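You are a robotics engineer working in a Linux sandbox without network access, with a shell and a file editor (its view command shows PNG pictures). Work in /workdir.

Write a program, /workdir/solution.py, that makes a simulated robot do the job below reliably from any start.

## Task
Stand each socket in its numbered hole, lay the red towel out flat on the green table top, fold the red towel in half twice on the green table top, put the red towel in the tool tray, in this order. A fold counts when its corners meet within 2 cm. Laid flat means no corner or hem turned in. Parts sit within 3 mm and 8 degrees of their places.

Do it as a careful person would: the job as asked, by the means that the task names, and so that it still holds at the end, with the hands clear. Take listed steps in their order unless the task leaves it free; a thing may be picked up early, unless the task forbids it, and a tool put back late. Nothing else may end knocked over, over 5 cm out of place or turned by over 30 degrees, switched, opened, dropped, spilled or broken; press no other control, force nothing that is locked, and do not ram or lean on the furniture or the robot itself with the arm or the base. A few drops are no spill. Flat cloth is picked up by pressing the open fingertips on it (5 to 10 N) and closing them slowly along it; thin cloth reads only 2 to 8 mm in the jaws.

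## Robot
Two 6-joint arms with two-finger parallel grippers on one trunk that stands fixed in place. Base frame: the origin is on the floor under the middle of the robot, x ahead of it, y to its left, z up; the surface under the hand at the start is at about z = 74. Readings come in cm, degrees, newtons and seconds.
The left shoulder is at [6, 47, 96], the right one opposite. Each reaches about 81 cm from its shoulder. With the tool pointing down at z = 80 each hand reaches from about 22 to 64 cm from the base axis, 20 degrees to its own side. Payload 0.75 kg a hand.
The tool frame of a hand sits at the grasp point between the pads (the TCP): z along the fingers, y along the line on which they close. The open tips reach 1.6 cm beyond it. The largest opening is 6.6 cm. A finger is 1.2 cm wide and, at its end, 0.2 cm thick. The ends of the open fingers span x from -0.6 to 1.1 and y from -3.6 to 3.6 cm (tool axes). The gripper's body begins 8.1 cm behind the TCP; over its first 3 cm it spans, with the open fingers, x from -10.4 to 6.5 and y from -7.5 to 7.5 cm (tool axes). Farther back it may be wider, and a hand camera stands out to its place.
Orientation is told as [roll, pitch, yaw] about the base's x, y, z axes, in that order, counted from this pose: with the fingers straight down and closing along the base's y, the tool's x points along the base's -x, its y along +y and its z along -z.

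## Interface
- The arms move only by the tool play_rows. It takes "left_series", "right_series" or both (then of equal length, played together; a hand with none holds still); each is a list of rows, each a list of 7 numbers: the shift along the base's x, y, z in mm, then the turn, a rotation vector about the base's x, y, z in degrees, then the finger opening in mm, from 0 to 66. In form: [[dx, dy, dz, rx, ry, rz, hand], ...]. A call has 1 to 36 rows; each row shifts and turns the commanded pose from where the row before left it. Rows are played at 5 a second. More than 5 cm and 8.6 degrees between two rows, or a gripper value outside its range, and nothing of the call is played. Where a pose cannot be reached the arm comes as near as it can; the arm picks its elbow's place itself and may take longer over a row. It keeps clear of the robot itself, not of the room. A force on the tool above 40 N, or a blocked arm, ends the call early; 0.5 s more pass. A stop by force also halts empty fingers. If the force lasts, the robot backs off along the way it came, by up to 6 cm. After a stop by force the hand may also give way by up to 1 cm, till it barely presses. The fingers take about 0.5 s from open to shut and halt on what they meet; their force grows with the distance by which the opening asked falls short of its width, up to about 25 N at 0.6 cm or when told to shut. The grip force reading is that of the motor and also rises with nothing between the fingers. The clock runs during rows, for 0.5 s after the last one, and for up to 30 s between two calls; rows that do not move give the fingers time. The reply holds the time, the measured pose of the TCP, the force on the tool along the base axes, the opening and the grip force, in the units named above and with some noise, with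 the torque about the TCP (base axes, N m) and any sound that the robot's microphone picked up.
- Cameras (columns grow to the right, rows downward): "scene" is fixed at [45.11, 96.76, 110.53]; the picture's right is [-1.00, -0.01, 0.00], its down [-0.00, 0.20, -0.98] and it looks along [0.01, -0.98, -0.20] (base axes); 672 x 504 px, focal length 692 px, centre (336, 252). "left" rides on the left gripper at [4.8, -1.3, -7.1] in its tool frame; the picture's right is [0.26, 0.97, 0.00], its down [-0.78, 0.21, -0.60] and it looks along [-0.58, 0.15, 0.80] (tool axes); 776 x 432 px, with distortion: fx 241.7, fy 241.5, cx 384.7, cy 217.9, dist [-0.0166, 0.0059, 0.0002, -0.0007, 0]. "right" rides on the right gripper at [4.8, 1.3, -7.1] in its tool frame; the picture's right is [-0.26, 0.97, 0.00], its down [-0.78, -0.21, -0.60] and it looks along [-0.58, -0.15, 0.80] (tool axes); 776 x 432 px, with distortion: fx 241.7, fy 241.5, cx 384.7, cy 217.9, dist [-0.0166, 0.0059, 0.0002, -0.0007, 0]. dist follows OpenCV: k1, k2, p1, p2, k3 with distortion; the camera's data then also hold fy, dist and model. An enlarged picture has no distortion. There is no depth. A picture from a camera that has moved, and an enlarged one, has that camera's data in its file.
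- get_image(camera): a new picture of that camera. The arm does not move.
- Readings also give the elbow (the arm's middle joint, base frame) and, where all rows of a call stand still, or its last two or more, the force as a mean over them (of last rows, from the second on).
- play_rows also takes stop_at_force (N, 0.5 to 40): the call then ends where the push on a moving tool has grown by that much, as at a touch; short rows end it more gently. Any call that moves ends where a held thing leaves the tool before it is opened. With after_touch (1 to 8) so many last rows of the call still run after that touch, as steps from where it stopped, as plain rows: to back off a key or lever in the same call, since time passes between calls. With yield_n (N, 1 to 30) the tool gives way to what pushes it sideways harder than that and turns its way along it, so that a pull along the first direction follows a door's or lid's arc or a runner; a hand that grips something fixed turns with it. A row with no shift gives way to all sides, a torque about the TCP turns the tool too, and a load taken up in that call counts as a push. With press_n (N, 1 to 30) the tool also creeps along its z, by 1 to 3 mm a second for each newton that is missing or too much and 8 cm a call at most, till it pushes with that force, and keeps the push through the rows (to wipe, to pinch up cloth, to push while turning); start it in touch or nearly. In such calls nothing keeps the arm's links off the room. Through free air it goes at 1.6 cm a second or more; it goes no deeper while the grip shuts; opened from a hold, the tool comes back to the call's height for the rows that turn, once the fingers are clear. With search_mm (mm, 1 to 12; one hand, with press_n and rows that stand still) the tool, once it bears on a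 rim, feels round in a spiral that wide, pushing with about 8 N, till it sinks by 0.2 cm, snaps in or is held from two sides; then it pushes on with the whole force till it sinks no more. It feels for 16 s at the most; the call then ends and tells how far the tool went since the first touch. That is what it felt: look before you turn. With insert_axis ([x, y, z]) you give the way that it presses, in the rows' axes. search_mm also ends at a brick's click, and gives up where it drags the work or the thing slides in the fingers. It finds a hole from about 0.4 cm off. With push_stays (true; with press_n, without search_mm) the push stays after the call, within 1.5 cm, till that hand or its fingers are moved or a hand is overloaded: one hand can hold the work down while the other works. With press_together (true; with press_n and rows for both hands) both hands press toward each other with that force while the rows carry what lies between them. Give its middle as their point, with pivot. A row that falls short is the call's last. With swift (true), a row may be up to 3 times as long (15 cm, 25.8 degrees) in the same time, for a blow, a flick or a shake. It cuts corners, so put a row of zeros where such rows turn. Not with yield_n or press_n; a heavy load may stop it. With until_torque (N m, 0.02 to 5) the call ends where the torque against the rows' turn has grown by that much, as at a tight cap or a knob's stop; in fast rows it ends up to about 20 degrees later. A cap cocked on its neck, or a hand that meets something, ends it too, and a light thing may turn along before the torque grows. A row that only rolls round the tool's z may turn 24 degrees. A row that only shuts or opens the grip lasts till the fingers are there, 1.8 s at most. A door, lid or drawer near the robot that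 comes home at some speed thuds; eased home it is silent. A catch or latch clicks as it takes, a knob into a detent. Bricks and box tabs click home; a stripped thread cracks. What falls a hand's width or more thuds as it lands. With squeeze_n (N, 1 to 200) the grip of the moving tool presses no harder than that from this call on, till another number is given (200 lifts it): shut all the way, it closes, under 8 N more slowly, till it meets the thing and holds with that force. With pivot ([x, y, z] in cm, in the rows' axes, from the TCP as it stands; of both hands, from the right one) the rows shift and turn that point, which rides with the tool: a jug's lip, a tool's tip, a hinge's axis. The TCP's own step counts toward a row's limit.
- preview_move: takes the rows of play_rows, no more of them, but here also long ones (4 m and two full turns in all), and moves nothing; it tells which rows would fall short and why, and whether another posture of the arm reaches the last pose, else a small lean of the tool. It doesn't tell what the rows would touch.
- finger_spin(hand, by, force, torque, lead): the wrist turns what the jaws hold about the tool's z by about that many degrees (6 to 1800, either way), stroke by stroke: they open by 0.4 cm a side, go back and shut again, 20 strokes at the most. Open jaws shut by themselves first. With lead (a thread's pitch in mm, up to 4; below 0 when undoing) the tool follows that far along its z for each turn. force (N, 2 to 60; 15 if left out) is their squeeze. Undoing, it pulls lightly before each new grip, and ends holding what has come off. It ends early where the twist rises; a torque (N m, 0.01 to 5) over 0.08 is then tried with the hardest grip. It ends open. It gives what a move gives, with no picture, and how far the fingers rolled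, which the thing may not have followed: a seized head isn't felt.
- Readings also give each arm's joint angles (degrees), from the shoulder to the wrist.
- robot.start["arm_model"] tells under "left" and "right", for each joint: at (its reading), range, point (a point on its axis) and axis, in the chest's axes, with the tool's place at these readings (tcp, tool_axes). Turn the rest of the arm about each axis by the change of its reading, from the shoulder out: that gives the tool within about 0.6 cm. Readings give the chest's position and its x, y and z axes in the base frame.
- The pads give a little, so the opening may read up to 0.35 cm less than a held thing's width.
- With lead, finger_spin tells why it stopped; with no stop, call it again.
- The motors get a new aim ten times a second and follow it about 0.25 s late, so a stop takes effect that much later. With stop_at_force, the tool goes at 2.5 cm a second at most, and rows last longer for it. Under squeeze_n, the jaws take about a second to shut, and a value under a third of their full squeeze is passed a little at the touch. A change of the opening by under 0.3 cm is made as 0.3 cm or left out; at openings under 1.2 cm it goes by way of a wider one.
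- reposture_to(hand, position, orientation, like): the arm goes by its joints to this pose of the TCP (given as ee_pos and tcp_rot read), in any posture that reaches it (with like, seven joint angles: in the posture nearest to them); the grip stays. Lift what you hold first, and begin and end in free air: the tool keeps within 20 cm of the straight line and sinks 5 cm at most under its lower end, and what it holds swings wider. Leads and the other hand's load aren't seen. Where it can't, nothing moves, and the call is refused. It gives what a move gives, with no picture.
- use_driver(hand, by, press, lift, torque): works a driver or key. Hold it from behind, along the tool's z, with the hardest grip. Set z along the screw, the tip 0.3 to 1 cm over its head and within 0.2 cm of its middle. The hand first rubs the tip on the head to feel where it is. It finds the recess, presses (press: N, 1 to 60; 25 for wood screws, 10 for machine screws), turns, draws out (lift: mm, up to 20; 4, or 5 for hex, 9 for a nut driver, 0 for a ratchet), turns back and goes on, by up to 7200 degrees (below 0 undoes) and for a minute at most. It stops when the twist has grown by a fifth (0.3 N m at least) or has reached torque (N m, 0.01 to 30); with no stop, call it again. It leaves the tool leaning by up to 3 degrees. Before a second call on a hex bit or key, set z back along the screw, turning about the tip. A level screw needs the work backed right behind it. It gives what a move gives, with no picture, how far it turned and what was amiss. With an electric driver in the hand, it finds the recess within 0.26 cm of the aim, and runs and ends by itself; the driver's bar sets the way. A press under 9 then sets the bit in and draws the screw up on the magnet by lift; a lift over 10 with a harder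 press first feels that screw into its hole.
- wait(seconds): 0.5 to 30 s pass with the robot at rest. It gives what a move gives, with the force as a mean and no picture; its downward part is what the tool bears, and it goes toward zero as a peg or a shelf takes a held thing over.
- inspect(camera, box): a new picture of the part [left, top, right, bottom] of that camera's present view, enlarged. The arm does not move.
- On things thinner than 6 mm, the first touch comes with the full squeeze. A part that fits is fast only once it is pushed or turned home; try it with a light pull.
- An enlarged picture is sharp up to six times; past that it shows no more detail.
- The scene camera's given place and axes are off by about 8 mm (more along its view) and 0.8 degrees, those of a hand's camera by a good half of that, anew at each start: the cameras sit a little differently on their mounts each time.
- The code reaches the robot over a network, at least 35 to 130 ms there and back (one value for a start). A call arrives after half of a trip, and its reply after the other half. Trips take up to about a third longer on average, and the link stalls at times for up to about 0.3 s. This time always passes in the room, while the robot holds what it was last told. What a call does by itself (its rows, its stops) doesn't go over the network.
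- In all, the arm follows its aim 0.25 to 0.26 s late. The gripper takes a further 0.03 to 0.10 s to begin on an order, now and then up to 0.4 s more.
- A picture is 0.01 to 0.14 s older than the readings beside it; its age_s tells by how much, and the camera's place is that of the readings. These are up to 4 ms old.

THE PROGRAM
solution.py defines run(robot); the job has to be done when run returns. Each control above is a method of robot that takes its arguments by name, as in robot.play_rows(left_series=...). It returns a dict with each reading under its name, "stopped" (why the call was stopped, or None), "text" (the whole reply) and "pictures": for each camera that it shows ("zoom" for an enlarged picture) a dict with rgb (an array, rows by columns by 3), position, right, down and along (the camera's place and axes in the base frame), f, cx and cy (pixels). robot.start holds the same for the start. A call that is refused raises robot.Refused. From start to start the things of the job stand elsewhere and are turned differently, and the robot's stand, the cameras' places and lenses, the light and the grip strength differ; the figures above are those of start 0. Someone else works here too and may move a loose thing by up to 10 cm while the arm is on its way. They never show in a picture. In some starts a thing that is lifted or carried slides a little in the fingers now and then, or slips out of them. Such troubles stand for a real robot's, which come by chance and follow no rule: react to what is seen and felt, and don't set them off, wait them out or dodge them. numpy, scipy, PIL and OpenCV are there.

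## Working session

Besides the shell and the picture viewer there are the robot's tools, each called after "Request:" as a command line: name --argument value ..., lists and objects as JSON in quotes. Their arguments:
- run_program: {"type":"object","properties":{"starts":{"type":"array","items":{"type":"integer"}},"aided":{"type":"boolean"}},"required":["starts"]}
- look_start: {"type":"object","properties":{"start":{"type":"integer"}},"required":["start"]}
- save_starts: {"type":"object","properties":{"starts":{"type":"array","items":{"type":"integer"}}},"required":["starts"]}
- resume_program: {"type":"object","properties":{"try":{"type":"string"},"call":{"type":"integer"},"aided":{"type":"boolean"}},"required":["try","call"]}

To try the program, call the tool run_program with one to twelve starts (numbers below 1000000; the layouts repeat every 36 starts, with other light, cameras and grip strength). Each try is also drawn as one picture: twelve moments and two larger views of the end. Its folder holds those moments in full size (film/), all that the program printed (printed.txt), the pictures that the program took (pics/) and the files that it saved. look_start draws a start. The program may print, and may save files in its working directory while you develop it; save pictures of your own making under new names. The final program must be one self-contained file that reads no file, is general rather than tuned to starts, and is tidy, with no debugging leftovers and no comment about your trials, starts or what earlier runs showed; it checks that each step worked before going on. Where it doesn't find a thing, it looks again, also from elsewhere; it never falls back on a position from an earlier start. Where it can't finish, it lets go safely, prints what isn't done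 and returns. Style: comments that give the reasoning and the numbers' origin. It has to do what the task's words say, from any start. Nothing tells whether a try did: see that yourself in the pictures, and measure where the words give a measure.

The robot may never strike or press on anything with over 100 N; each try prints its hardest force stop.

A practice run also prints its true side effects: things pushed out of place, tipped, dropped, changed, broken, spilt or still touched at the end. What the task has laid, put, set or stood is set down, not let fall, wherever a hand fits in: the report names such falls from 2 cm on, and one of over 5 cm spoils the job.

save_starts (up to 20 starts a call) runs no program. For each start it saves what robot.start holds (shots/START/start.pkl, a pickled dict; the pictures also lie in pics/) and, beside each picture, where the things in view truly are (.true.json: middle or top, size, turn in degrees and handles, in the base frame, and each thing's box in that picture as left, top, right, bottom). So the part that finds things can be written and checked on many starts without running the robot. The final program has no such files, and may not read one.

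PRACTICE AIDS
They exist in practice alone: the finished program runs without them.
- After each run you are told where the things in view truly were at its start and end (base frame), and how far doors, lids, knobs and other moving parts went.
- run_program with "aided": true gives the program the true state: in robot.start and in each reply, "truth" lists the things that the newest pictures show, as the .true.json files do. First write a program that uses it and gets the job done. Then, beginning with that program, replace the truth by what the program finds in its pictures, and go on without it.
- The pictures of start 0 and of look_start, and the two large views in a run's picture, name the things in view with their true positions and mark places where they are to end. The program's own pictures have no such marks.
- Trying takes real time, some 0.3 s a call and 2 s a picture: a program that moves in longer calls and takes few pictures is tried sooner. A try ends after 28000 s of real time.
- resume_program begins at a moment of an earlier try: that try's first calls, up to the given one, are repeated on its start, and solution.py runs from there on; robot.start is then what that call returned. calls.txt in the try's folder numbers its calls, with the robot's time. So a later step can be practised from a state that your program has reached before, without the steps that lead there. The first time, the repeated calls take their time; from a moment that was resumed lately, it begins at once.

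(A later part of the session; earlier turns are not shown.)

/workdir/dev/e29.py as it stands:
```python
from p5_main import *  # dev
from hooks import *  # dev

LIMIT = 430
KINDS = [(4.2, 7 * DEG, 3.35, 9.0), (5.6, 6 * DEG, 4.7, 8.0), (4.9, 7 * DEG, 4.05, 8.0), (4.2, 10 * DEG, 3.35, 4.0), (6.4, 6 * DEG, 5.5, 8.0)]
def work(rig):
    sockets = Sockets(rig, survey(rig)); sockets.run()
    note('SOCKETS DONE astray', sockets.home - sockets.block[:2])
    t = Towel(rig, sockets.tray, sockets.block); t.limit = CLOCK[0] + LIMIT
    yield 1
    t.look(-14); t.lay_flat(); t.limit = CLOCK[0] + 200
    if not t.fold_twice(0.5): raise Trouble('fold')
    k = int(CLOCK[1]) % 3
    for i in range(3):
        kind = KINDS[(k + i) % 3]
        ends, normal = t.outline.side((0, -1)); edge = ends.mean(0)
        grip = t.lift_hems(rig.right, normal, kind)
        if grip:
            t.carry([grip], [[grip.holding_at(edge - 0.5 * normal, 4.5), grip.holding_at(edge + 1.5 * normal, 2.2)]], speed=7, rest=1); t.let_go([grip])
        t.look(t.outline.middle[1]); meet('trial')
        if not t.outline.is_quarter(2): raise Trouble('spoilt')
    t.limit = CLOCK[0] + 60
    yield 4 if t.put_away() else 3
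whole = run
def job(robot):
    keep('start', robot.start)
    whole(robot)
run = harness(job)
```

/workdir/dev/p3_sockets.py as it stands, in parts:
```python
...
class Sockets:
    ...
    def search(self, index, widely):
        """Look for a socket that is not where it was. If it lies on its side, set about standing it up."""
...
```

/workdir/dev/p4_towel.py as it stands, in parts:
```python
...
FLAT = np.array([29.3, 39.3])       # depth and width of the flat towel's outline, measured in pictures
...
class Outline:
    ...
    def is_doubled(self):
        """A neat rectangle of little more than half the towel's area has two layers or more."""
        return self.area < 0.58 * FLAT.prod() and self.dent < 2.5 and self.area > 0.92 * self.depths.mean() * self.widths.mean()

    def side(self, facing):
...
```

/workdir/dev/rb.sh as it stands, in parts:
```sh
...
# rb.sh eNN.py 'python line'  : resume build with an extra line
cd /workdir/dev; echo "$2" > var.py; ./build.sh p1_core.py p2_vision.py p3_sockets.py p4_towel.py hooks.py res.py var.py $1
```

View /workdir/v/a.jpg

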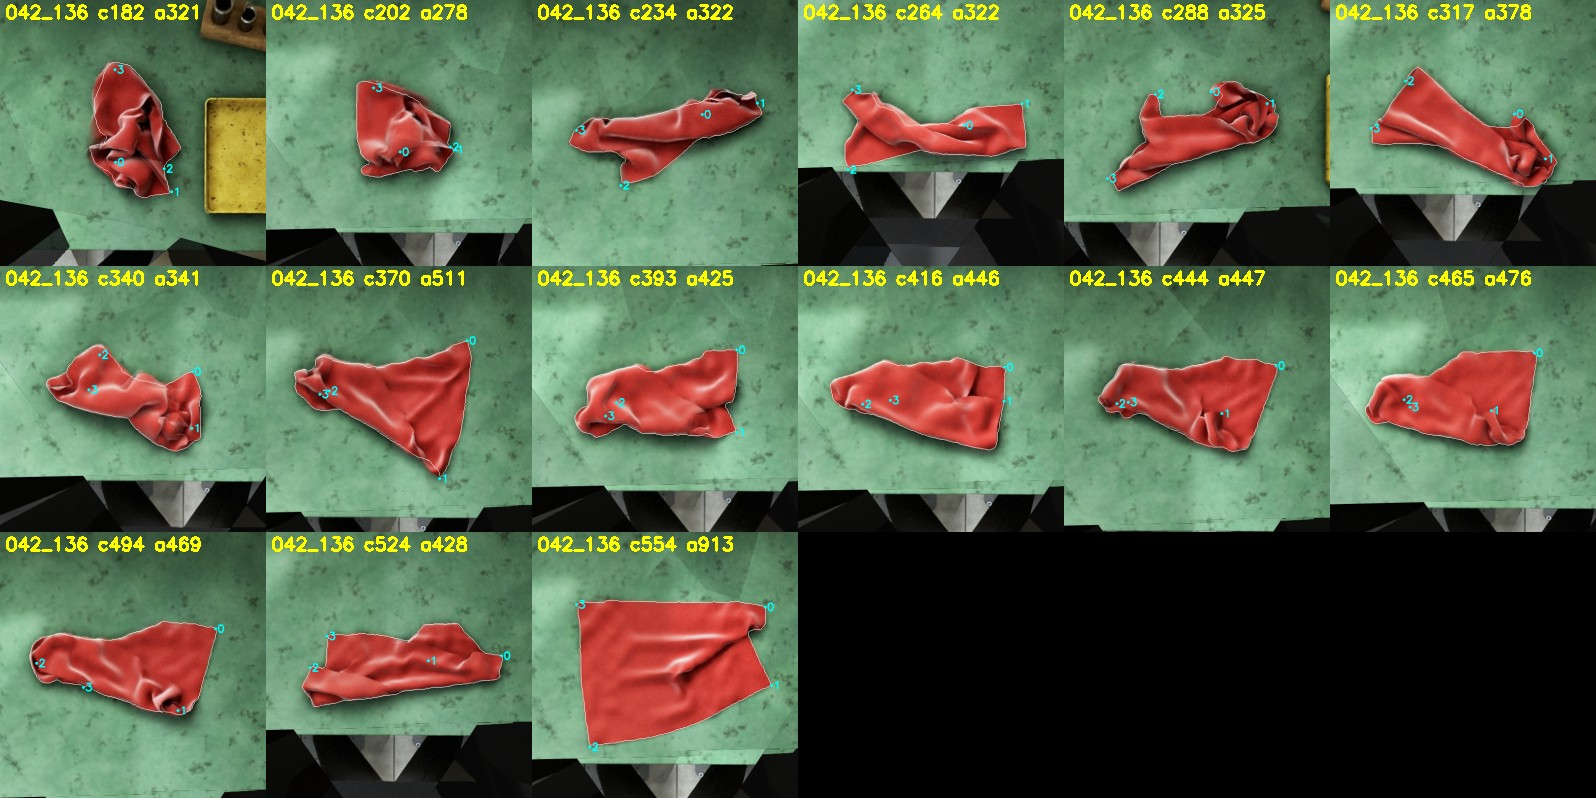

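```bash
cd /workdir/dev && cat > t_flat.py <<'E'
import sys,re,glob,os,numpy as np
R=[]
for g in sys.argv[1:]:
  for p in sorted(glob.glob('/workdir/runs/'+g)):
    ev=[]
    for l in open(p+'/notes.txt'):
        t=l.split('] ',1)[-1].strip()
        if t.startswith('OUTLINE'): ev.append(dict(a=int(t.split()[2]),act=None,c=int(re.match(r'\[c(\d+)',l).group(1)),t=int(re.search(r' t(\d+)',l).group(1))))
        elif not ev: continue
        elif t.startswith('CHOSEN'):
            m=re.findall(r'\] (-?[\d.]+) (\w+)',t); ev[-1].update(act='S',p=float(t.split()[1]),lab=''.join(x[1][0] for x in m),odd=[float(x[0]) for x in m])
        elif t.startswith('spread'): ev[-1]['dir']='out' if 'True' in t else 'in'
        elif t.startswith('eased'): ev[-1]['open']=[float(x) for x in t.split()[3:5]]
        elif t.startswith('DRAG'): ev[-1].update(act='D')
        elif t.startswith('PEEL'): ev[-1].update(act='P')
        elif t.startswith('TRAIL') and not ev[-1]['act']: ev[-1].update(act='T')
        elif t.startswith('TRAIL'): ev[-1]['trail']=1
        elif t.startswith(('FOLD','STOW')): ev[-1].update(act='F')
    for i,e in enumerate(ev[:-1]):
        if e['act'] in (None,'F') or e['a']>850: continue
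        k=next((j for j in range(i+1,len(ev)) if ev[j]['a']>850),None)
        R.append(dict(e,after=ev[i+1]['a'],togo=(ev[k]['t'] if k else ev[-1]['t']+100)-e['t'],run=os.path.basename(p),n=(k or len(ev)+2)-i))
def show(name,rows):
    if rows: print('%-28s n %3d  open next %3d%%  within 2 %3d%%  area %4d -> %4d  togo %3d s'%(name,len(rows),100*np.mean([r['after']>850 for r in rows]),100*np.mean([r['n']<=2 for r in rows]),np.mean([r['a'] for r in rows]),np.mean([r['after'] for r in rows]),np.mean([r['togo'] for r in rows])))
S=[r for r in R if r['act']=='S']
for lo,hi in ((-9,-3),(-3,-2),(-2,-1),(-1,0),(0,1),(1,9)): show('spread promise %d..%d'%(lo,hi),[r for r in S if lo<=r['p']<hi])
hem=lambda l: 'N' not in l and (int(l[0])+int(l[1]))%2==1
show('true hem',[r for r in S if hem(r['lab'])]); show('one N',[r for r in S if r['lab'].count('N')==1]); show('two N',[r for r in S if r['lab'].count('N')==2]); show('diag',[r for r in S if 'N' not in r['lab'] and not hem(r['lab'])])
for d in ('in','out'): show('not hem '+d,[r for r in S if not hem(r['lab']) and r.get('dir')==d]); show('hem '+d,[r for r in S if hem(r['lab']) and r.get('dir')==d])
for lo,hi in ((0,.27),(.27,.36),(.36,2)): show('jaws %.2f'%lo,[r for r in S if 'open' in r and lo<=max(r['open'])<hi])
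for a in 'DPT': show(a,[r for r in R if r['act']==a])
show('slip trail',[r for r in S if r.get('trail')])
E
python3 t_flat.py '028_*' '036_*' '042_*'
```

```text
spread promise -9..-3        n  15  open next   0%  within 2  13%  area  386 ->  453  togo 252 s
spread promise -3..-2        n  10  open next  30%  within 2  70%  area  471 ->  685  togo 153 s
spread promise -2..-1        n  22  open next  13%  within 2  31%  area  430 ->  584  togo 204 s
spread promise -1..0         n  19  open next  47%  within 2  57%  area  507 ->  744  togo 137 s
spread promise 0..1          n  15  open next  60%  within 2  73%  area  511 ->  839  togo  91 s
spread promise 1..9          n  18  open next  94%  within 2 100%  area  686 -> 1044  togo  50 s
true hem                     n  43  open next  79%  within 2  83%  area  578 ->  933  togo  98 s
one N                        n  37  open next  13%  within 2  37%  area  455 ->  586  togo 177 s
two N                        n  16  open next  12%  within 2  25%  area  421 ->  548  togo 214 s
diag                         n   3  open next   0%  within 2  66%  area  391 ->  481  togo 147 s
not hem in                   n  22  open next   4%  within 2  31%  area  461 ->  513  togo 198 s
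hem in                       n  13  open next  84%  within 2  84%  area  633 ->  942  togo 101 s
not hem out                  n  33  open next  18%  within 2  39%  area  433 ->  614  togo 178 s
hem out                      n  27  open next  85%  within 2  88%  area  569 ->  984  togo  75 s
jaws 0.00                    n  24  open next  70%  within 2  87%  area  598 ->  936  togo  73 s
jaws 0.27                    n  35  open next  51%  within 2  62%  area  537 ->  802  togo 120 s
jaws 0.36                    n  36  open next  16%  within 2  33%  area  413 ->  550  togo 212 s
D                            n  51  open next   3%  within 2  49%  area  440 ->  580  togo 142 s
P                            n  26  open next   0%  within 2   7%  area  467 ->  404  togo 239 s
```

```bash
cd /workdir/dev && python3 - <<'E'
s=open('p4_towel.py').read()
s=s.replace("""        return self.area < 0.58 * FLAT.prod() and self.dent < 2.5 and self.area > 0.92 * self.depths.mean() * self.widths.mean()
""","""        return (0.92 * self.depths.mean() * self.widths.mean() < self.area < 0.58 * FLAT.prod()
                and max(self.dent, np.ptp(self.depths), np.ptp(self.widths)) < 2.5)
""")
open('p4_towel.py','w').write(s)
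E
./build.sh p1_core.py p2_vision.py p3_sockets.py p4_towel.py hooks.py p5_main.py e29.py
```

```text
2458 lines
```

Request:
run_program --starts '[144,145,146,147,148,149,150,151,152,153,154,155]' --aided true

```text
start 144: the program ran to its end; ended at 818 s after 522 calls; force stops 1, the hardest at 40 N; side effects: none; picture: runs/050_start144/film.png
truly, at the start (base frame, cm): socket block middle [77.5, -44.6, 75.3], turned 77.0 degrees; thirteen millimetre socket middle [54.6, -42.2, 76.3], turned -2.0 degrees; seventeen millimetre socket middle [38.7, -52.1, 76.3], turned -2.0 degrees; nineteen millimetre socket middle [46.9, -46.9, 76.3], turned -2.0 degrees; twenty-two millimetre socket middle [54.2, -52.6, 76.3], turned -2.0 degrees; twenty-seven millimetre socket middle [39.6, -41.6, 76.3], turned -2.0 degrees; red towel middle [54.6, -22.7, 75.8], its own corners [[49.1, -19.0, 74.1], [43.8, -29.2, 75.4], [61.3, -28.1, 74.1], [65.0, -9.6, 74.1]], 32% lying open; green table top top [65.0, 7.7, 74.0], turned 90.0 degrees; tray top [47.4, -46.9, 74.4], turned -2.0 degrees; tool tray middle [47.4, -46.9, 75.1], turned -2.0 degrees
truly, at the end (base frame, cm): socket block middle [76.2, -45.6, 75.3], turned 92.0 degrees; thirteen millimetre socket middle [75.9, -55.4, 76.9], turned 17.0 degrees; seventeen millimetre socket middle [75.6, -51.2, 76.9], turned 48.0 degrees; nineteen millimetre socket middle [75.6, -46.8, 76.9], turned 44.0 degrees; twenty-two millimetre socket middle [75.4, -42.1, 76.9], turned 22.0 degrees; twenty-seven millimetre socket middle [75.2, -36.9, 76.9], turned 38.0 degrees; red towel middle [42.0, -5.5, 74.4], its own corners [[37.2, -11.6, 74.2], [36.7, -11.2, 74.1], [37.2, -18.9, 74.3], [36.4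, -19.2, 74.1]], 31% lying open; green table top top [65.0, 7.7, 74.0], turned 90.0 degrees; tray top [47.4, -46.9, 74.4], turned -2.0 degrees; tool tray middle [47.4, -46.9, 75.1], turned -2.0 degrees; folded blue t-shirt middle [50.9, 60.3, 76.9], turned -89.0 degrees; folded blue t-shirt middle [52.6, 60.8, 74.9], turned -91.0 degrees
Done: the sockets stand in their holes, and the towel lies folded in the tray.
calls 522 t 818.0 wall 2124

start 145: the program ran to its end; ended at 681 s after 446 calls; force stops 0; side effects: none; picture: runs/050_start145/film.png
truly, at the start (base frame, cm): socket block middle [65.6, -42.7, 75.3], turned -29.0 degrees; thirteen millimetre socket middle [44.3, -53.4, 76.3], turned -86.0 degrees; seventeen millimetre socket middle [32.9, -38.6, 76.3], turned -86.0 degrees; nineteen millimetre socket middle [38.8, -46.2, 76.3], turned -86.0 degrees; twenty-two millimetre socket middle [33.8, -54.0, 76.3], turned -86.0 degrees; twenty-seven millimetre socket middle [43.4, -38.4, 76.3], turned -86.0 degrees; red towel middle [47.9, -16.1, 75.8], its own corners [[44.8, -13.4, 74.1], [38.8, -23.4, 77.6], [44.0, -22.3, 75.7], [63.0, -10.2, 74.1]], 29% lying open; green table top top [60.0, 7.7, 74.0], turned 90.0 degrees; tray top [38.9, -46.7, 74.4], turned -86.0 degrees; tool tray middle [38.9, -46.7, 75.1], turned -86.0 degrees
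truly, at the end (base frame, cm): socket block middle [64.7, -42.8, 75.3], turned -28.0 degrees; thirteen millimetre socket middle [56.4, -37.6, 76.9], turned -36.0 degrees; seventeen millimetre socket middle [60.1, -39.5, 76.9], turned -35.0 degrees; nineteen millimetre socket middle [64.1, -41.6, 76.9], turned -122.0 degrees; twenty-two millimetre socket middle [68.3, -43.8, 76.9], turned 5.0 degrees; twenty-seven millimetre socket middle [72.9, -46.3, 76.9], turned -56.0 degrees; red towel middle [43.2, -0.9, 74.2], its own corners [[28.9, -20.2, 74.3], [58.3, -20.2, 74.4], [55.5, 11.7, 74.1], [28.5, 18.5, 74.1]], 96% lying open; green table top top [60.0, 7.7, 74.0], turned 90.0 degrees; tray top [38.9, -46.7, 74.4], turned -86.0 degrees; tool tray middle [38.9, -46.7, 75.1], turned -86.0 degrees; folded blue t-shirt middle [45.9, 60.3, 76.9], turned -89.0 degrees; folded blue t-shirt middle [47.6, 60.8, 74.9], turned -91.0 degrees
Stopped: time. Not done: lay the towel out flat; fold the towel twice; put the towel in the tray.
calls 446 t 681.0 wall 1676

start 146: the program ran to its end; ended at 612 s after 393 calls; force stops 0; side effects: none; picture: runs/050_start146/film.png
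truly, at the start (base frame, cm): socket block middle [64.3, -48.0, 75.3], turned -59.0 degrees; thirteen millimetre socket middle [46.8, -55.2, 76.3], turned -90.0 degrees; seventeen millimetre socket middle [36.4, -39.6, 76.3], turned -90.0 degrees; nineteen millimetre socket middle [41.8, -47.7, 76.3], turned -90.0 degrees; twenty-two millimetre socket middle [36.3, -55.1, 76.3], turned -90.0 degrees; twenty-seven millimetre socket middle [46.9, -40.2, 76.3], turned -90.0 degrees; red towel middle [49.4, -16.1, 75.6], its own corners [[45.2, -17.6, 74.1], [44.3, -26.8, 77.6], [50.2, -27.5, 74.1], [59.7, -5.2, 74.1]], 29% lying open; green table top top [60.0, 7.7, 74.0], turned 90.0 degrees; tray top [41.8, -48.2, 74.4], turned -90.0 degrees; tool tray middle [41.8, -48.2, 75.1], turned -90.0 degrees
truly, at the end (base frame, cm): socket block middle [64.1, -48.0, 75.3], turned -58.0 degrees; thirteen millimetre socket middle [59.5, -39.4, 76.9], turned -57.0 degrees; seventeen millimetre socket middle [61.7, -43.0, 76.9], turned -161.0 degrees; nineteen millimetre socket middle [64.1, -46.7, 76.9], turned -43.0 degrees; twenty-two millimetre socket middle [66.6, -50.7, 76.9], turned -29.0 degrees; twenty-seven millimetre socket middle [69.4, -55.1, 76.9], turned -80.0 degrees; red towel middle [44.1, 1.2, 74.2], its own corners [[57.9, 21.6, 74.1], [28.8, 19.5, 74.1], [30.1, -19.1, 74.1], [57.5, -15.0, 74.1]], 97% lying open; green table top top [60.0, 7.7, 74.0], turned 90.0 degrees; tray top [41.8, -48.2, 74.4], turned -90.0 degrees; tool tray middle [41.8, -48.2, 75.1], turned -90.0 degrees; folded blue t-shirt middle [45.9, 60.3, 76.9], turned -89.0 degrees; folded blue t-shirt middle [47.6, 60.8, 74.9], turned -91.0 degrees
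Stopped: time. Not done: lay the towel out flat; fold the towel twice; put the towel in the tray.
calls 393 t 611.9 wall 1682

start 147: the program ran to its end; ended at 650 s after 402 calls; force stops 0; side effects: none; picture: runs/050_start147/film.png
truly, at the start (base frame, cm): socket block middle [72.7, -42.4, 75.3], turned 158.0 degrees; thirteen millimetre socket middle [44.3, -54.1, 76.3], turned -91.0 degrees; seventeen millimetre socket middle [34.1, -38.4, 76.3], turned -91.0 degrees; nineteen millimetre socket middle [39.5, -46.5, 76.3], turned -91.0 degrees; twenty-two millimetre socket middle [33.8, -53.9, 76.3], turned -91.0 degrees; twenty-seven millimetre socket middle [44.6, -39.1, 76.3], turned -91.0 degrees; red towel middle [46.3, -16.9, 75.9], its own corners [[43.7, -12.4, 74.1], [35.2, -22.7, 77.5], [46.1, -32.2, 74.1], [60.1, -9.3, 74.1]], 34% lying open; green table top top [60.0, 7.7, 74.0], turned 90.0 degrees; tray top [39.5, -47.0, 74.4], turned -91.0 degrees; tool tray middle [39.5, -47.0, 75.1], turned -91.0 degrees
truly, at the end (base frame, cm): socket block middle [70.8, -42.9, 75.3], turned 161.0 degrees; thirteen millimetre socket middle [79.8, -46.6, 76.9], turned -149.0 degrees; seventeen millimetre socket middle [75.9, -45.3, 76.9], turned -50.0 degrees; nineteen millimetre socket middle [71.7, -43.9, 76.9], turned -42.0 degrees; twenty-two millimetre socket middle [67.1, -42.3, 76.9], turned -11.0 degrees; twenty-seven millimetre socket middle [62.2, -40.7, 76.9], turned -63.0 degrees; red towel middle [45.7, 1.1, 74.1], its own corners [[26.1, 16.2, 74.1], [26.0, -13.0, 74.6], [65.6, -13.6, 74.5], [65.0, 15.9, 74.4]], 100% lying open; green table top top [60.0, 7.7, 74.0], turned 90.0 degrees; tray top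 [39.5, -47.0, 74.4], turned -91.0 degrees; tool tray middle [39.5, -47.0, 75.1], turned -91.0 degrees; folded blue t-shirt middle [45.9, 60.3, 76.9], turned -89.0 degrees; folded blue t-shirt middle [47.6, 60.8, 74.9], turned -91.0 degrees
Stopped: time. Not done: lay the towel out flat; fold the towel twice; put the towel in the tray.
calls 402 t 650.0 wall 1654

start 148: the program ran to its end; ended at 636 s after 405 calls; force stops 0; side effects: none; picture: runs/050_start148/film.png
truly, at the start (base frame, cm): socket block middle [73.0, -40.4, 75.3], turned -86.0 degrees; thirteen millimetre socket middle [44.8, -53.2, 76.3], turned -89.0 degrees; seventeen millimetre socket middle [34.0, -37.9, 76.3], turned -89.0 degrees; nineteen millimetre socket middle [39.6, -45.8, 76.3], turned -89.0 degrees; twenty-two millimetre socket middle [34.3, -53.4, 76.3], turned -89.0 degrees; twenty-seven millimetre socket middle [44.5, -38.2, 76.3], turned -89.0 degrees; red towel middle [50.0, -18.5, 75.8], its own corners [[46.1, -19.2, 74.1], [46.7, -30.9, 77.6], [51.9, -28.3, 74.7], [57.9, -5.7, 74.1]], 28% lying open; green table top top [60.0, 7.7, 74.0], turned 90.0 degrees; tray top [39.6, -46.3, 74.4], turned -89.0 degrees; tool tray middle [39.6, -46.3, 75.1], turned -89.0 degrees
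truly, at the end (base frame, cm): socket block middle [72.4, -40.4, 75.3], turned -86.0 degrees; thirteen millimetre socket middle [72.5, -30.6, 76.9], turned -31.0 degrees; seventeen millimetre socket middle [72.8, -34.8, 76.9], turned -140.0 degrees; nineteen millimetre socket middle [73.0, -39.2, 76.9], turned -35.0 degrees; twenty-two millimetre socket middle [73.4, -43.9, 76.9], turned -29.0 degrees; twenty-seven millimetre socket middle [73.7, -49.2, 76.9], turned -55.0 degrees; red towel middle [37.2, 22.8, 74.3], its own corners [[29.2, 4.0, 74.9], [29.7, 3.4, 74.1], [32.2, 42.8, 74.1], [31.9, 43.1, 74.3]], 51% lying open; green table top top [60.0, 7.7, 74.0], turned 90.0 degrees; tray top [39.6, -46.3, 74.4], turned -89.0 degrees; tool tray middle [39.6, -46.3, 75.1], turned -89.0 degrees; folded blue t-shirt middle [45.9, 60.3, 76.9], turned -89.0 degrees; folded blue t-shirt middle [47.6, 60.8, 74.9], turned -91.0 degrees
Stopped: time. Not done: lay the towel out flat; fold the towel twice; put the towel in the tray.
calls 405 t 636.1 wall 1598

start 149: the program ran to its end; ended at 645 s after 396 calls; force stops 0; side effects: none; picture: runs/050_start149/film.png
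truly, at the start (base frame, cm): socket block middle [71.2, -38.2, 75.3], turned 97.0 degrees; thirteen millimetre socket middle [44.8, -54.8, 76.3], turned -95.0 degrees; seventeen millimetre socket middle [35.8, -38.4, 76.3], turned -95.0 degrees; nineteen millimetre socket middle [40.5, -46.8, 76.3], turned -95.0 degrees; twenty-two millimetre socket middle [34.4, -53.8, 76.3], turned -95.0 degrees; twenty-seven millimetre socket middle [46.2, -39.8, 76.3], turned -95.0 degrees; red towel middle [45.0, -16.9, 75.7], its own corners [[41.6, -14.8, 74.1], [36.0, -25.2, 77.6], [47.6, -31.8, 74.1], [57.1, -9.3, 74.1]], 33% lying open; green table top top [60.0, 7.7, 74.0], turned 90.0 degrees; tray top [40.5, -47.3, 74.4], turned -95.0 degrees; tool tray middle [40.5, -47.3, 75.1], turned -95.0 degrees
truly, at the end (base frame, cm): socket block middle [71.0, -38.2, 75.3], turned 96.0 degrees; thirteen millimetre socket middle [71.3, -48.0, 76.9], turned -45.0 degrees; seventeen millimetre socket middle [70.9, -43.8, 76.9], turned -165.0 degrees; nineteen millimetre socket middle [70.4, -39.4, 76.9], turned -135.0 degrees; twenty-two millimetre socket middle [69.8, -34.7, 76.9], turned -15.0 degrees; twenty-seven millimetre socket middle [69.4, -29.4, 76.9], turned -127.0 degrees; red towel middle [46.3, 9.5, 74.3], its own corners [[23.3, 13.1, 73.9], [36.7, -11.6, 74.1], [63.5, 2.8, 74.1], [53.8, 26.5, 74.1]], 86% lying open; green table top top [60.0, 7.7, 74.0], turned 90.0 degrees; tray top [40.5, -47.3, 74.4], turned -95.0 degrees; tool tray middle [40.5, -47.3, 75.1], turned -95.0 degrees; folded blue t-shirt middle [45.9, 60.3, 76.9], turned -89.0 degrees; folded blue t-shirt middle [47.6, 60.8, 74.9], turned -91.0 degrees
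Stopped: time. Not done: lay the towel out flat; fold the towel twice; put the towel in the tray.
calls 396 t 644.8 wall 1560

start 150: the program ran to its end; ended at 762 s after 492 calls; force stops 1, the hardest at 40 N; side effects: none; picture: runs/050_start150/film.png
truly, at the start (base frame, cm): socket block middle [74.9, -44.3, 75.3], turned -121.0 degrees; thirteen millimetre socket middle [43.3, -55.2, 76.3], turned -89.0 degrees; seventeen millimetre socket middle [32.6, -39.9, 76.3], turned -89.0 degrees; nineteen millimetre socket middle [38.2, -47.8, 76.3], turned -89.0 degrees; twenty-two millimetre socket middle [32.8, -55.4, 76.3], turned -89.0 degrees; twenty-seven millimetre socket middle [43.1, -40.2, 76.3], turned -89.0 degrees; red towel middle [42.1, -18.2, 75.8], its own corners [[38.1, -17.3, 74.1], [37.5, -29.8, 77.6], [47.8, -28.0, 74.1], [47.9, -4.2, 74.1]], 28% lying open; green table top top [60.0, 7.7, 74.0], turned 90.0 degrees; tray top [38.2, -48.3, 74.4], turned -89.0 degrees; tool tray middle [38.2, -48.3, 75.1], turned -89.0 degrees
truly, at the end (base frame, cm): socket block middle [73.5, -45.3, 75.3], turned -113.0 degrees; thirteen millimetre socket middle [78.0, -36.6, 76.9], turned -21.0 degrees; seventeen millimetre socket middle [76.3, -40.5, 76.9], turned -36.0 degrees; nineteen millimetre socket middle [74.6, -44.5, 76.9], turned -135.0 degrees; twenty-two millimetre socket middle [72.8, -48.9, 76.9], turned -14.0 degrees; twenty-seven millimetre socket middle [70.7, -53.7, 76.9], turned -69.0 degrees; red towel middle [36.0, -4.0, 74.4], its own corners [[28.7, -9.1, 74.2], [28.9, -8.8, 74.1], [27.3, -14.8, 74.3], [27.3, -14.9, 74.1]], 30% lying open; green table top top [60.0, 7.7, 74.0], turned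 90.0 degrees; tray top [38.2, -48.3, 74.4], turned -89.0 degrees; tool tray middle [38.2, -48.3, 75.1], turned -89.0 degrees; folded blue t-shirt middle [45.9, 60.3, 76.9], turned -89.0 degrees; folded blue t-shirt middle [47.6, 60.8, 74.9], turned -91.0 degrees
Stopped: spoilt. Not done: lay the towel out flat; fold the towel twice; put the towel in the tray.
calls 492 t 762.0 wall 1775

start 151: the program ran to its end; ended at 644 s after 411 calls; force stops 0; side effects: none; picture: runs/050_start151/film.png
truly, at the start (base frame, cm): socket block middle [70.8, -50.0, 75.3], turned -9.0 degrees; thirteen millimetre socket middle [44.4, -54.2, 76.3], turned -88.0 degrees; seventeen millimetre socket middle [33.4, -39.0, 76.3], turned -88.0 degrees; nineteen millimetre socket middle [39.1, -46.8, 76.3], turned -88.0 degrees; twenty-two millimetre socket middle [33.9, -54.5, 76.3], turned -88.0 degrees; twenty-seven millimetre socket middle [43.9, -39.2, 76.3], turned -88.0 degrees; red towel middle [52.0, -18.2, 75.7], its own corners [[48.9, -14.5, 74.1], [42.7, -25.5, 77.6], [48.4, -27.0, 74.1], [63.8, -10.9, 74.1]], 28% lying open; green table top top [60.0, 7.7, 74.0], turned 90.0 degrees; tray top [39.2, -47.3, 74.4], turned -88.0 degrees; tool tray middle [39.2, -47.3, 75.1], turned -88.0 degrees
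truly, at the end (base frame, cm): socket block middle [69.4, -48.8, 75.3], turned -11.0 degrees; thirteen millimetre socket middle [60.0, -46.2, 76.9], turned -48.0 degrees; seventeen millimetre socket middle [64.1, -47.1, 76.9], turned -159.0 degrees; nineteen millimetre socket middle [68.5, -47.9, 76.9], turned -138.0 degrees; twenty-two millimetre socket middle [73.2, -48.8, 76.9], turned -17.0 degrees; twenty-seven millimetre socket middle [78.2, -49.9, 76.9], turned -59.0 degrees; red towel middle [49.2, -1.8, 74.7], its own corners [[34.8, -18.4, 76.8], [59.7, -15.7, 74.3], [46.9, 20.0, 74.4], [45.4, -1.8, 74.1]], 44% lying open; green table top top [60.0, 7.7, 74.0], turned 90.0 degrees; tray top [39.2, -47.3, 74.4], turned -88.0 degrees; tool tray middle [39.2, -47.3, 75.1], turned -88.0 degrees; folded blue t-shirt middle [45.9, 60.3, 76.9], turned -89.0 degrees; folded blue t-shirt middle [47.6, 60.8, 74.9], turned -91.0 degrees
Stopped: time. Not done: lay the towel out flat; fold the towel twice; put the towel in the tray.
calls 411 t 643.7 wall 1881

start 152: the program ran to its end; ended at 660 s after 426 calls; force stops 0; side effects: none; picture: runs/050_start152/film.png
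truly, at the start (base frame, cm): socket block middle [69.4, -48.0, 75.3], turned -57.0 degrees; thirteen millimetre socket middle [44.9, -55.0, 76.3], turned -90.0 degrees; seventeen millimetre socket middle [34.3, -39.6, 76.3], turned -90.0 degrees; nineteen millimetre socket middle [39.9, -47.6, 76.3], turned -90.0 degrees; twenty-two millimetre socket middle [34.4, -55.1, 76.3], turned -90.0 degrees; twenty-seven millimetre socket middle [44.8, -40.0, 76.3], turned -90.0 degrees; red towel middle [45.8, -18.2, 75.7], its own corners [[42.1, -18.7, 74.1], [43.0, -29.8, 77.7], [50.4, -27.5, 75.0], [50.7, -4.1, 74.1]], 30% lying open; green table top top [60.0, 7.7, 74.0], turned 90.0 degrees; tray top [39.9, -48.1, 74.4], turned -90.0 degrees; tool tray middle [39.9, -48.1, 75.1], turned -90.0 degrees
truly, at the end (base frame, cm): socket block middle [69.0, -48.0, 75.3], turned -58.0 degrees; thirteen millimetre socket middle [64.4, -39.4, 76.9], turned -50.0 degrees; seventeen millimetre socket middle [66.6, -42.8, 76.9], turned -47.0 degrees; nineteen millimetre socket middle [68.9, -46.6, 76.9], turned -133.0 degrees; twenty-two millimetre socket middle [71.5, -50.7, 76.9], turned 1.0 degrees; twenty-seven millimetre socket middle [74.3, -55.1, 76.9], turned -146.0 degrees; red towel middle [42.6, 1.9, 74.2], its own corners [[28.7, 22.1, 74.3], [57.4, 20.3, 74.8], [57.1, -17.7, 74.1], [27.7, -16.6, 74.4]], 97% lying open; green table top top [60.0, 7.7, 74.0], turned 90.0 degrees; tray top [39.9, -48.1, 74.4], turned -90.0 degrees; tool tray middle [39.9, -48.1, 75.1], turned -90.0 degrees; folded blue t-shirt middle [45.8, 60.3, 76.9], turned -89.0 degrees; folded blue t-shirt middle [47.5, 60.8, 74.9], turned -91.0 degrees
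Stopped: time. Not done: lay the towel out flat; fold the towel twice; put the towel in the tray.
calls 426 t 660.3 wall 1863

start 153: the program ran to its end; ended at 662 s after 427 calls; force stops 1, the hardest at 40 N; side effects: none; picture: runs/050_start153/film.png
truly, at the start (base frame, cm): socket block middle [66.2, -45.8, 75.3], turned 101.0 degrees; thirteen millimetre socket middle [46.7, -55.4, 76.3], turned -89.0 degrees; seventeen millimetre socket middle [36.0, -40.1, 76.3], turned -89.0 degrees; nineteen millimetre socket middle [41.6, -48.0, 76.3], turned -89.0 degrees; twenty-two millimetre socket middle [36.2, -55.6, 76.3], turned -89.0 degrees; twenty-seven millimetre socket middle [46.5, -40.4, 76.3], turned -89.0 degrees; red towel middle [43.6, -18.0, 75.7], its own corners [[38.8, -16.4, 74.1], [37.6, -28.6, 76.8], [48.3, -28.0, 74.1], [48.2, -4.9, 74.1]], 29% lying open; green table top top [60.0, 7.7, 74.0], turned 90.0 degrees; tray top [41.6, -48.5, 74.4], turned -89.0 degrees; tool tray middle [41.6, -48.5, 75.1], turned -89.0 degrees
truly, at the end (base frame, cm): socket block middle [65.8, -45.8, 75.3], turned 101.0 degrees; thirteen millimetre socket middle [67.1, -55.5, 76.9], turned -77.0 degrees; seventeen millimetre socket middle [66.3, -51.5, 76.9], turned -47.0 degrees; nineteen millimetre socket middle [65.4, -47.0, 76.9], turned -46.0 degrees; twenty-two millimetre socket middle [64.5, -42.4, 76.9], turned -40.0 degrees; twenty-seven millimetre socket middle [63.4, -37.3, 76.9], turned -67.0 degrees; red towel middle [35.6, -12.6, 74.6], its own corners [[30.5, -20.7, 74.2], [30.1, -20.4, 74.1], [31.2, -25.4, 74.1], [30.3, -23.4, 74.8]], 28% lying open; green table top top [60.0, 7.7, 74.0], turned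 90.0 degrees; tray top [41.6, -48.5, 74.4], turned -89.0 degrees; tool tray middle [41.6, -48.5, 75.1], turned -89.0 degrees; folded blue t-shirt middle [45.9, 60.3, 76.9], turned -89.0 degrees; folded blue t-shirt middle [47.6, 60.8, 74.9], turned -91.0 degrees
Done: the sockets stand in their holes, and the towel lies folded in the tray.
calls 427 t 662.4 wall 1613

start 154: the program ran to its end; ended at 842 s after 536 calls; force stops 1, the hardest at 40 N; side effects: none; picture: runs/050_start154/film.png
truly, at the start (base frame, cm): socket block middle [60.7, -48.3, 75.3], turned 83.0 degrees; thirteen millimetre socket middle [45.2, -54.5, 76.3], turned -86.0 degrees; seventeen millimetre socket middle [33.5, -39.8, 76.3], turned -86.0 degrees; nineteen millimetre socket middle [39.6, -47.4, 76.3], turned -86.0 degrees; twenty-two millimetre socket middle [34.7, -55.2, 76.3], turned -86.0 degrees; twenty-seven millimetre socket middle [44.1, -39.5, 76.3], turned -86.0 degrees; red towel middle [49.5, -15.2, 75.6], its own corners [[45.2, -15.3, 74.1], [44.5, -27.1, 77.7], [51.0, -25.3, 74.1], [59.6, -4.9, 74.1]], 29% lying open; green table top top [60.0, 7.7, 74.0], turned 90.0 degrees; tray top [39.7, -47.9, 74.4], turned -86.0 degrees; tool tray middle [39.7, -47.9, 75.1], turned -86.0 degrees
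truly, at the end (base frame, cm): socket block middle [60.0, -48.3, 75.3], turned 81.0 degrees; thirteen millimetre socket middle [57.9, -57.8, 76.9], turned -68.0 degrees; seventeen millimetre socket middle [58.5, -53.7, 76.9], turned -55.0 degrees; nineteen millimetre socket middle [59.1, -49.3, 76.9], turned -46.0 degrees; twenty-two millimetre socket middle [59.9, -44.6, 76.9], turned -47.0 degrees; twenty-seven millimetre socket middle [60.7, -39.4, 76.9], turned -107.0 degrees; red towel middle [39.8, -49.4, 74.9], its own corners [[35.4, -59.0, 74.5], [34.2, -57.4, 74.5], [33.1, -59.9, 74.9], [33.2, -60.3, 74.8]], 28% lying open; green table top top [60.0, 7.7, 74.0], turned 90.0 degrees; tray top [39.7, -47.9, 74.4], turned -86.0 degrees; tool tray middle [39.7, -47.9, 75.1], turned -86.0 degrees; folded blue t-shirt middle [45.9, 60.3, 76.9], turned -89.0 degrees; folded blue t-shirt middle [47.6, 60.8, 74.9], turned -91.0 degrees
Done: the sockets stand in their holes, and the towel lies folded in the tray.
calls 536 t 842.1 wall 2262

start 155: the program ran to its end; ended at 720 s after 468 calls; force stops 2, the hardest at 40 N; side effects: none; picture: runs/050_start155/film.png
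truly, at the start (base frame, cm): socket block middle [76.1, -42.7, 75.3], turned 139.0 degrees; thirteen millimetre socket middle [43.9, -53.2, 76.3], turned -89.0 degrees; seventeen millimetre socket middle [33.2, -37.8, 76.3], turned -89.0 degrees; nineteen millimetre socket middle [38.8, -45.7, 76.3], turned -89.0 degrees; twenty-two millimetre socket middle [33.4, -53.3, 76.3], turned -89.0 degrees; twenty-seven millimetre socket middle [43.7, -38.2, 76.3], turned -89.0 degrees; red towel middle [46.4, -16.0, 75.8], its own corners [[43.3, -13.4, 74.1], [37.8, -24.6, 77.6], [44.4, -24.0, 75.4], [61.9, -9.2, 74.1]], 32% lying open; green table top top [60.0, 7.7, 74.0], turned 90.0 degrees; tray top [38.8, -46.2, 74.4], turned -89.0 degrees; tool tray middle [38.8, -46.2, 75.1], turned -89.0 degrees
truly, at the end (base frame, cm): socket block middle [74.7, -42.1, 75.3], turned 135.0 degrees; thirteen millimetre socket middle [81.1, -49.3, 76.9], turned -45.0 degrees; seventeen millimetre socket middle [78.2, -46.5, 76.9], turned -165.0 degrees; nineteen millimetre socket middle [75.0, -43.4, 76.9], turned -48.0 degrees; twenty-two millimetre socket middle [71.7, -40.0, 76.9], turned -8.0 degrees; twenty-seven millimetre socket middle [67.9, -36.4, 76.9], turned -119.0 degrees; red towel middle [36.9, -39.1, 74.9], its own corners [[29.5, -31.0, 74.1], [29.2, -30.5, 74.1], [31.8, -54.9, 74.9], [32.3, -58.5, 74.5]], 42% lying open; green table top top [60.0, 7.7, 74.0], turned 90.0 degrees; tray top [38.8, -46.2, 74.4], turned -89.0 degrees; tool tray middle [38.8, -46.2, 75.1], turned -89.0 degrees; folded blue t-shirt middle [45.9, 60.3, 76.9], turned -89.0 degrees
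Done: the sockets stand in their holes, and the towel lies folded in the tray.
calls 468 t 720.0 wall 1727
```

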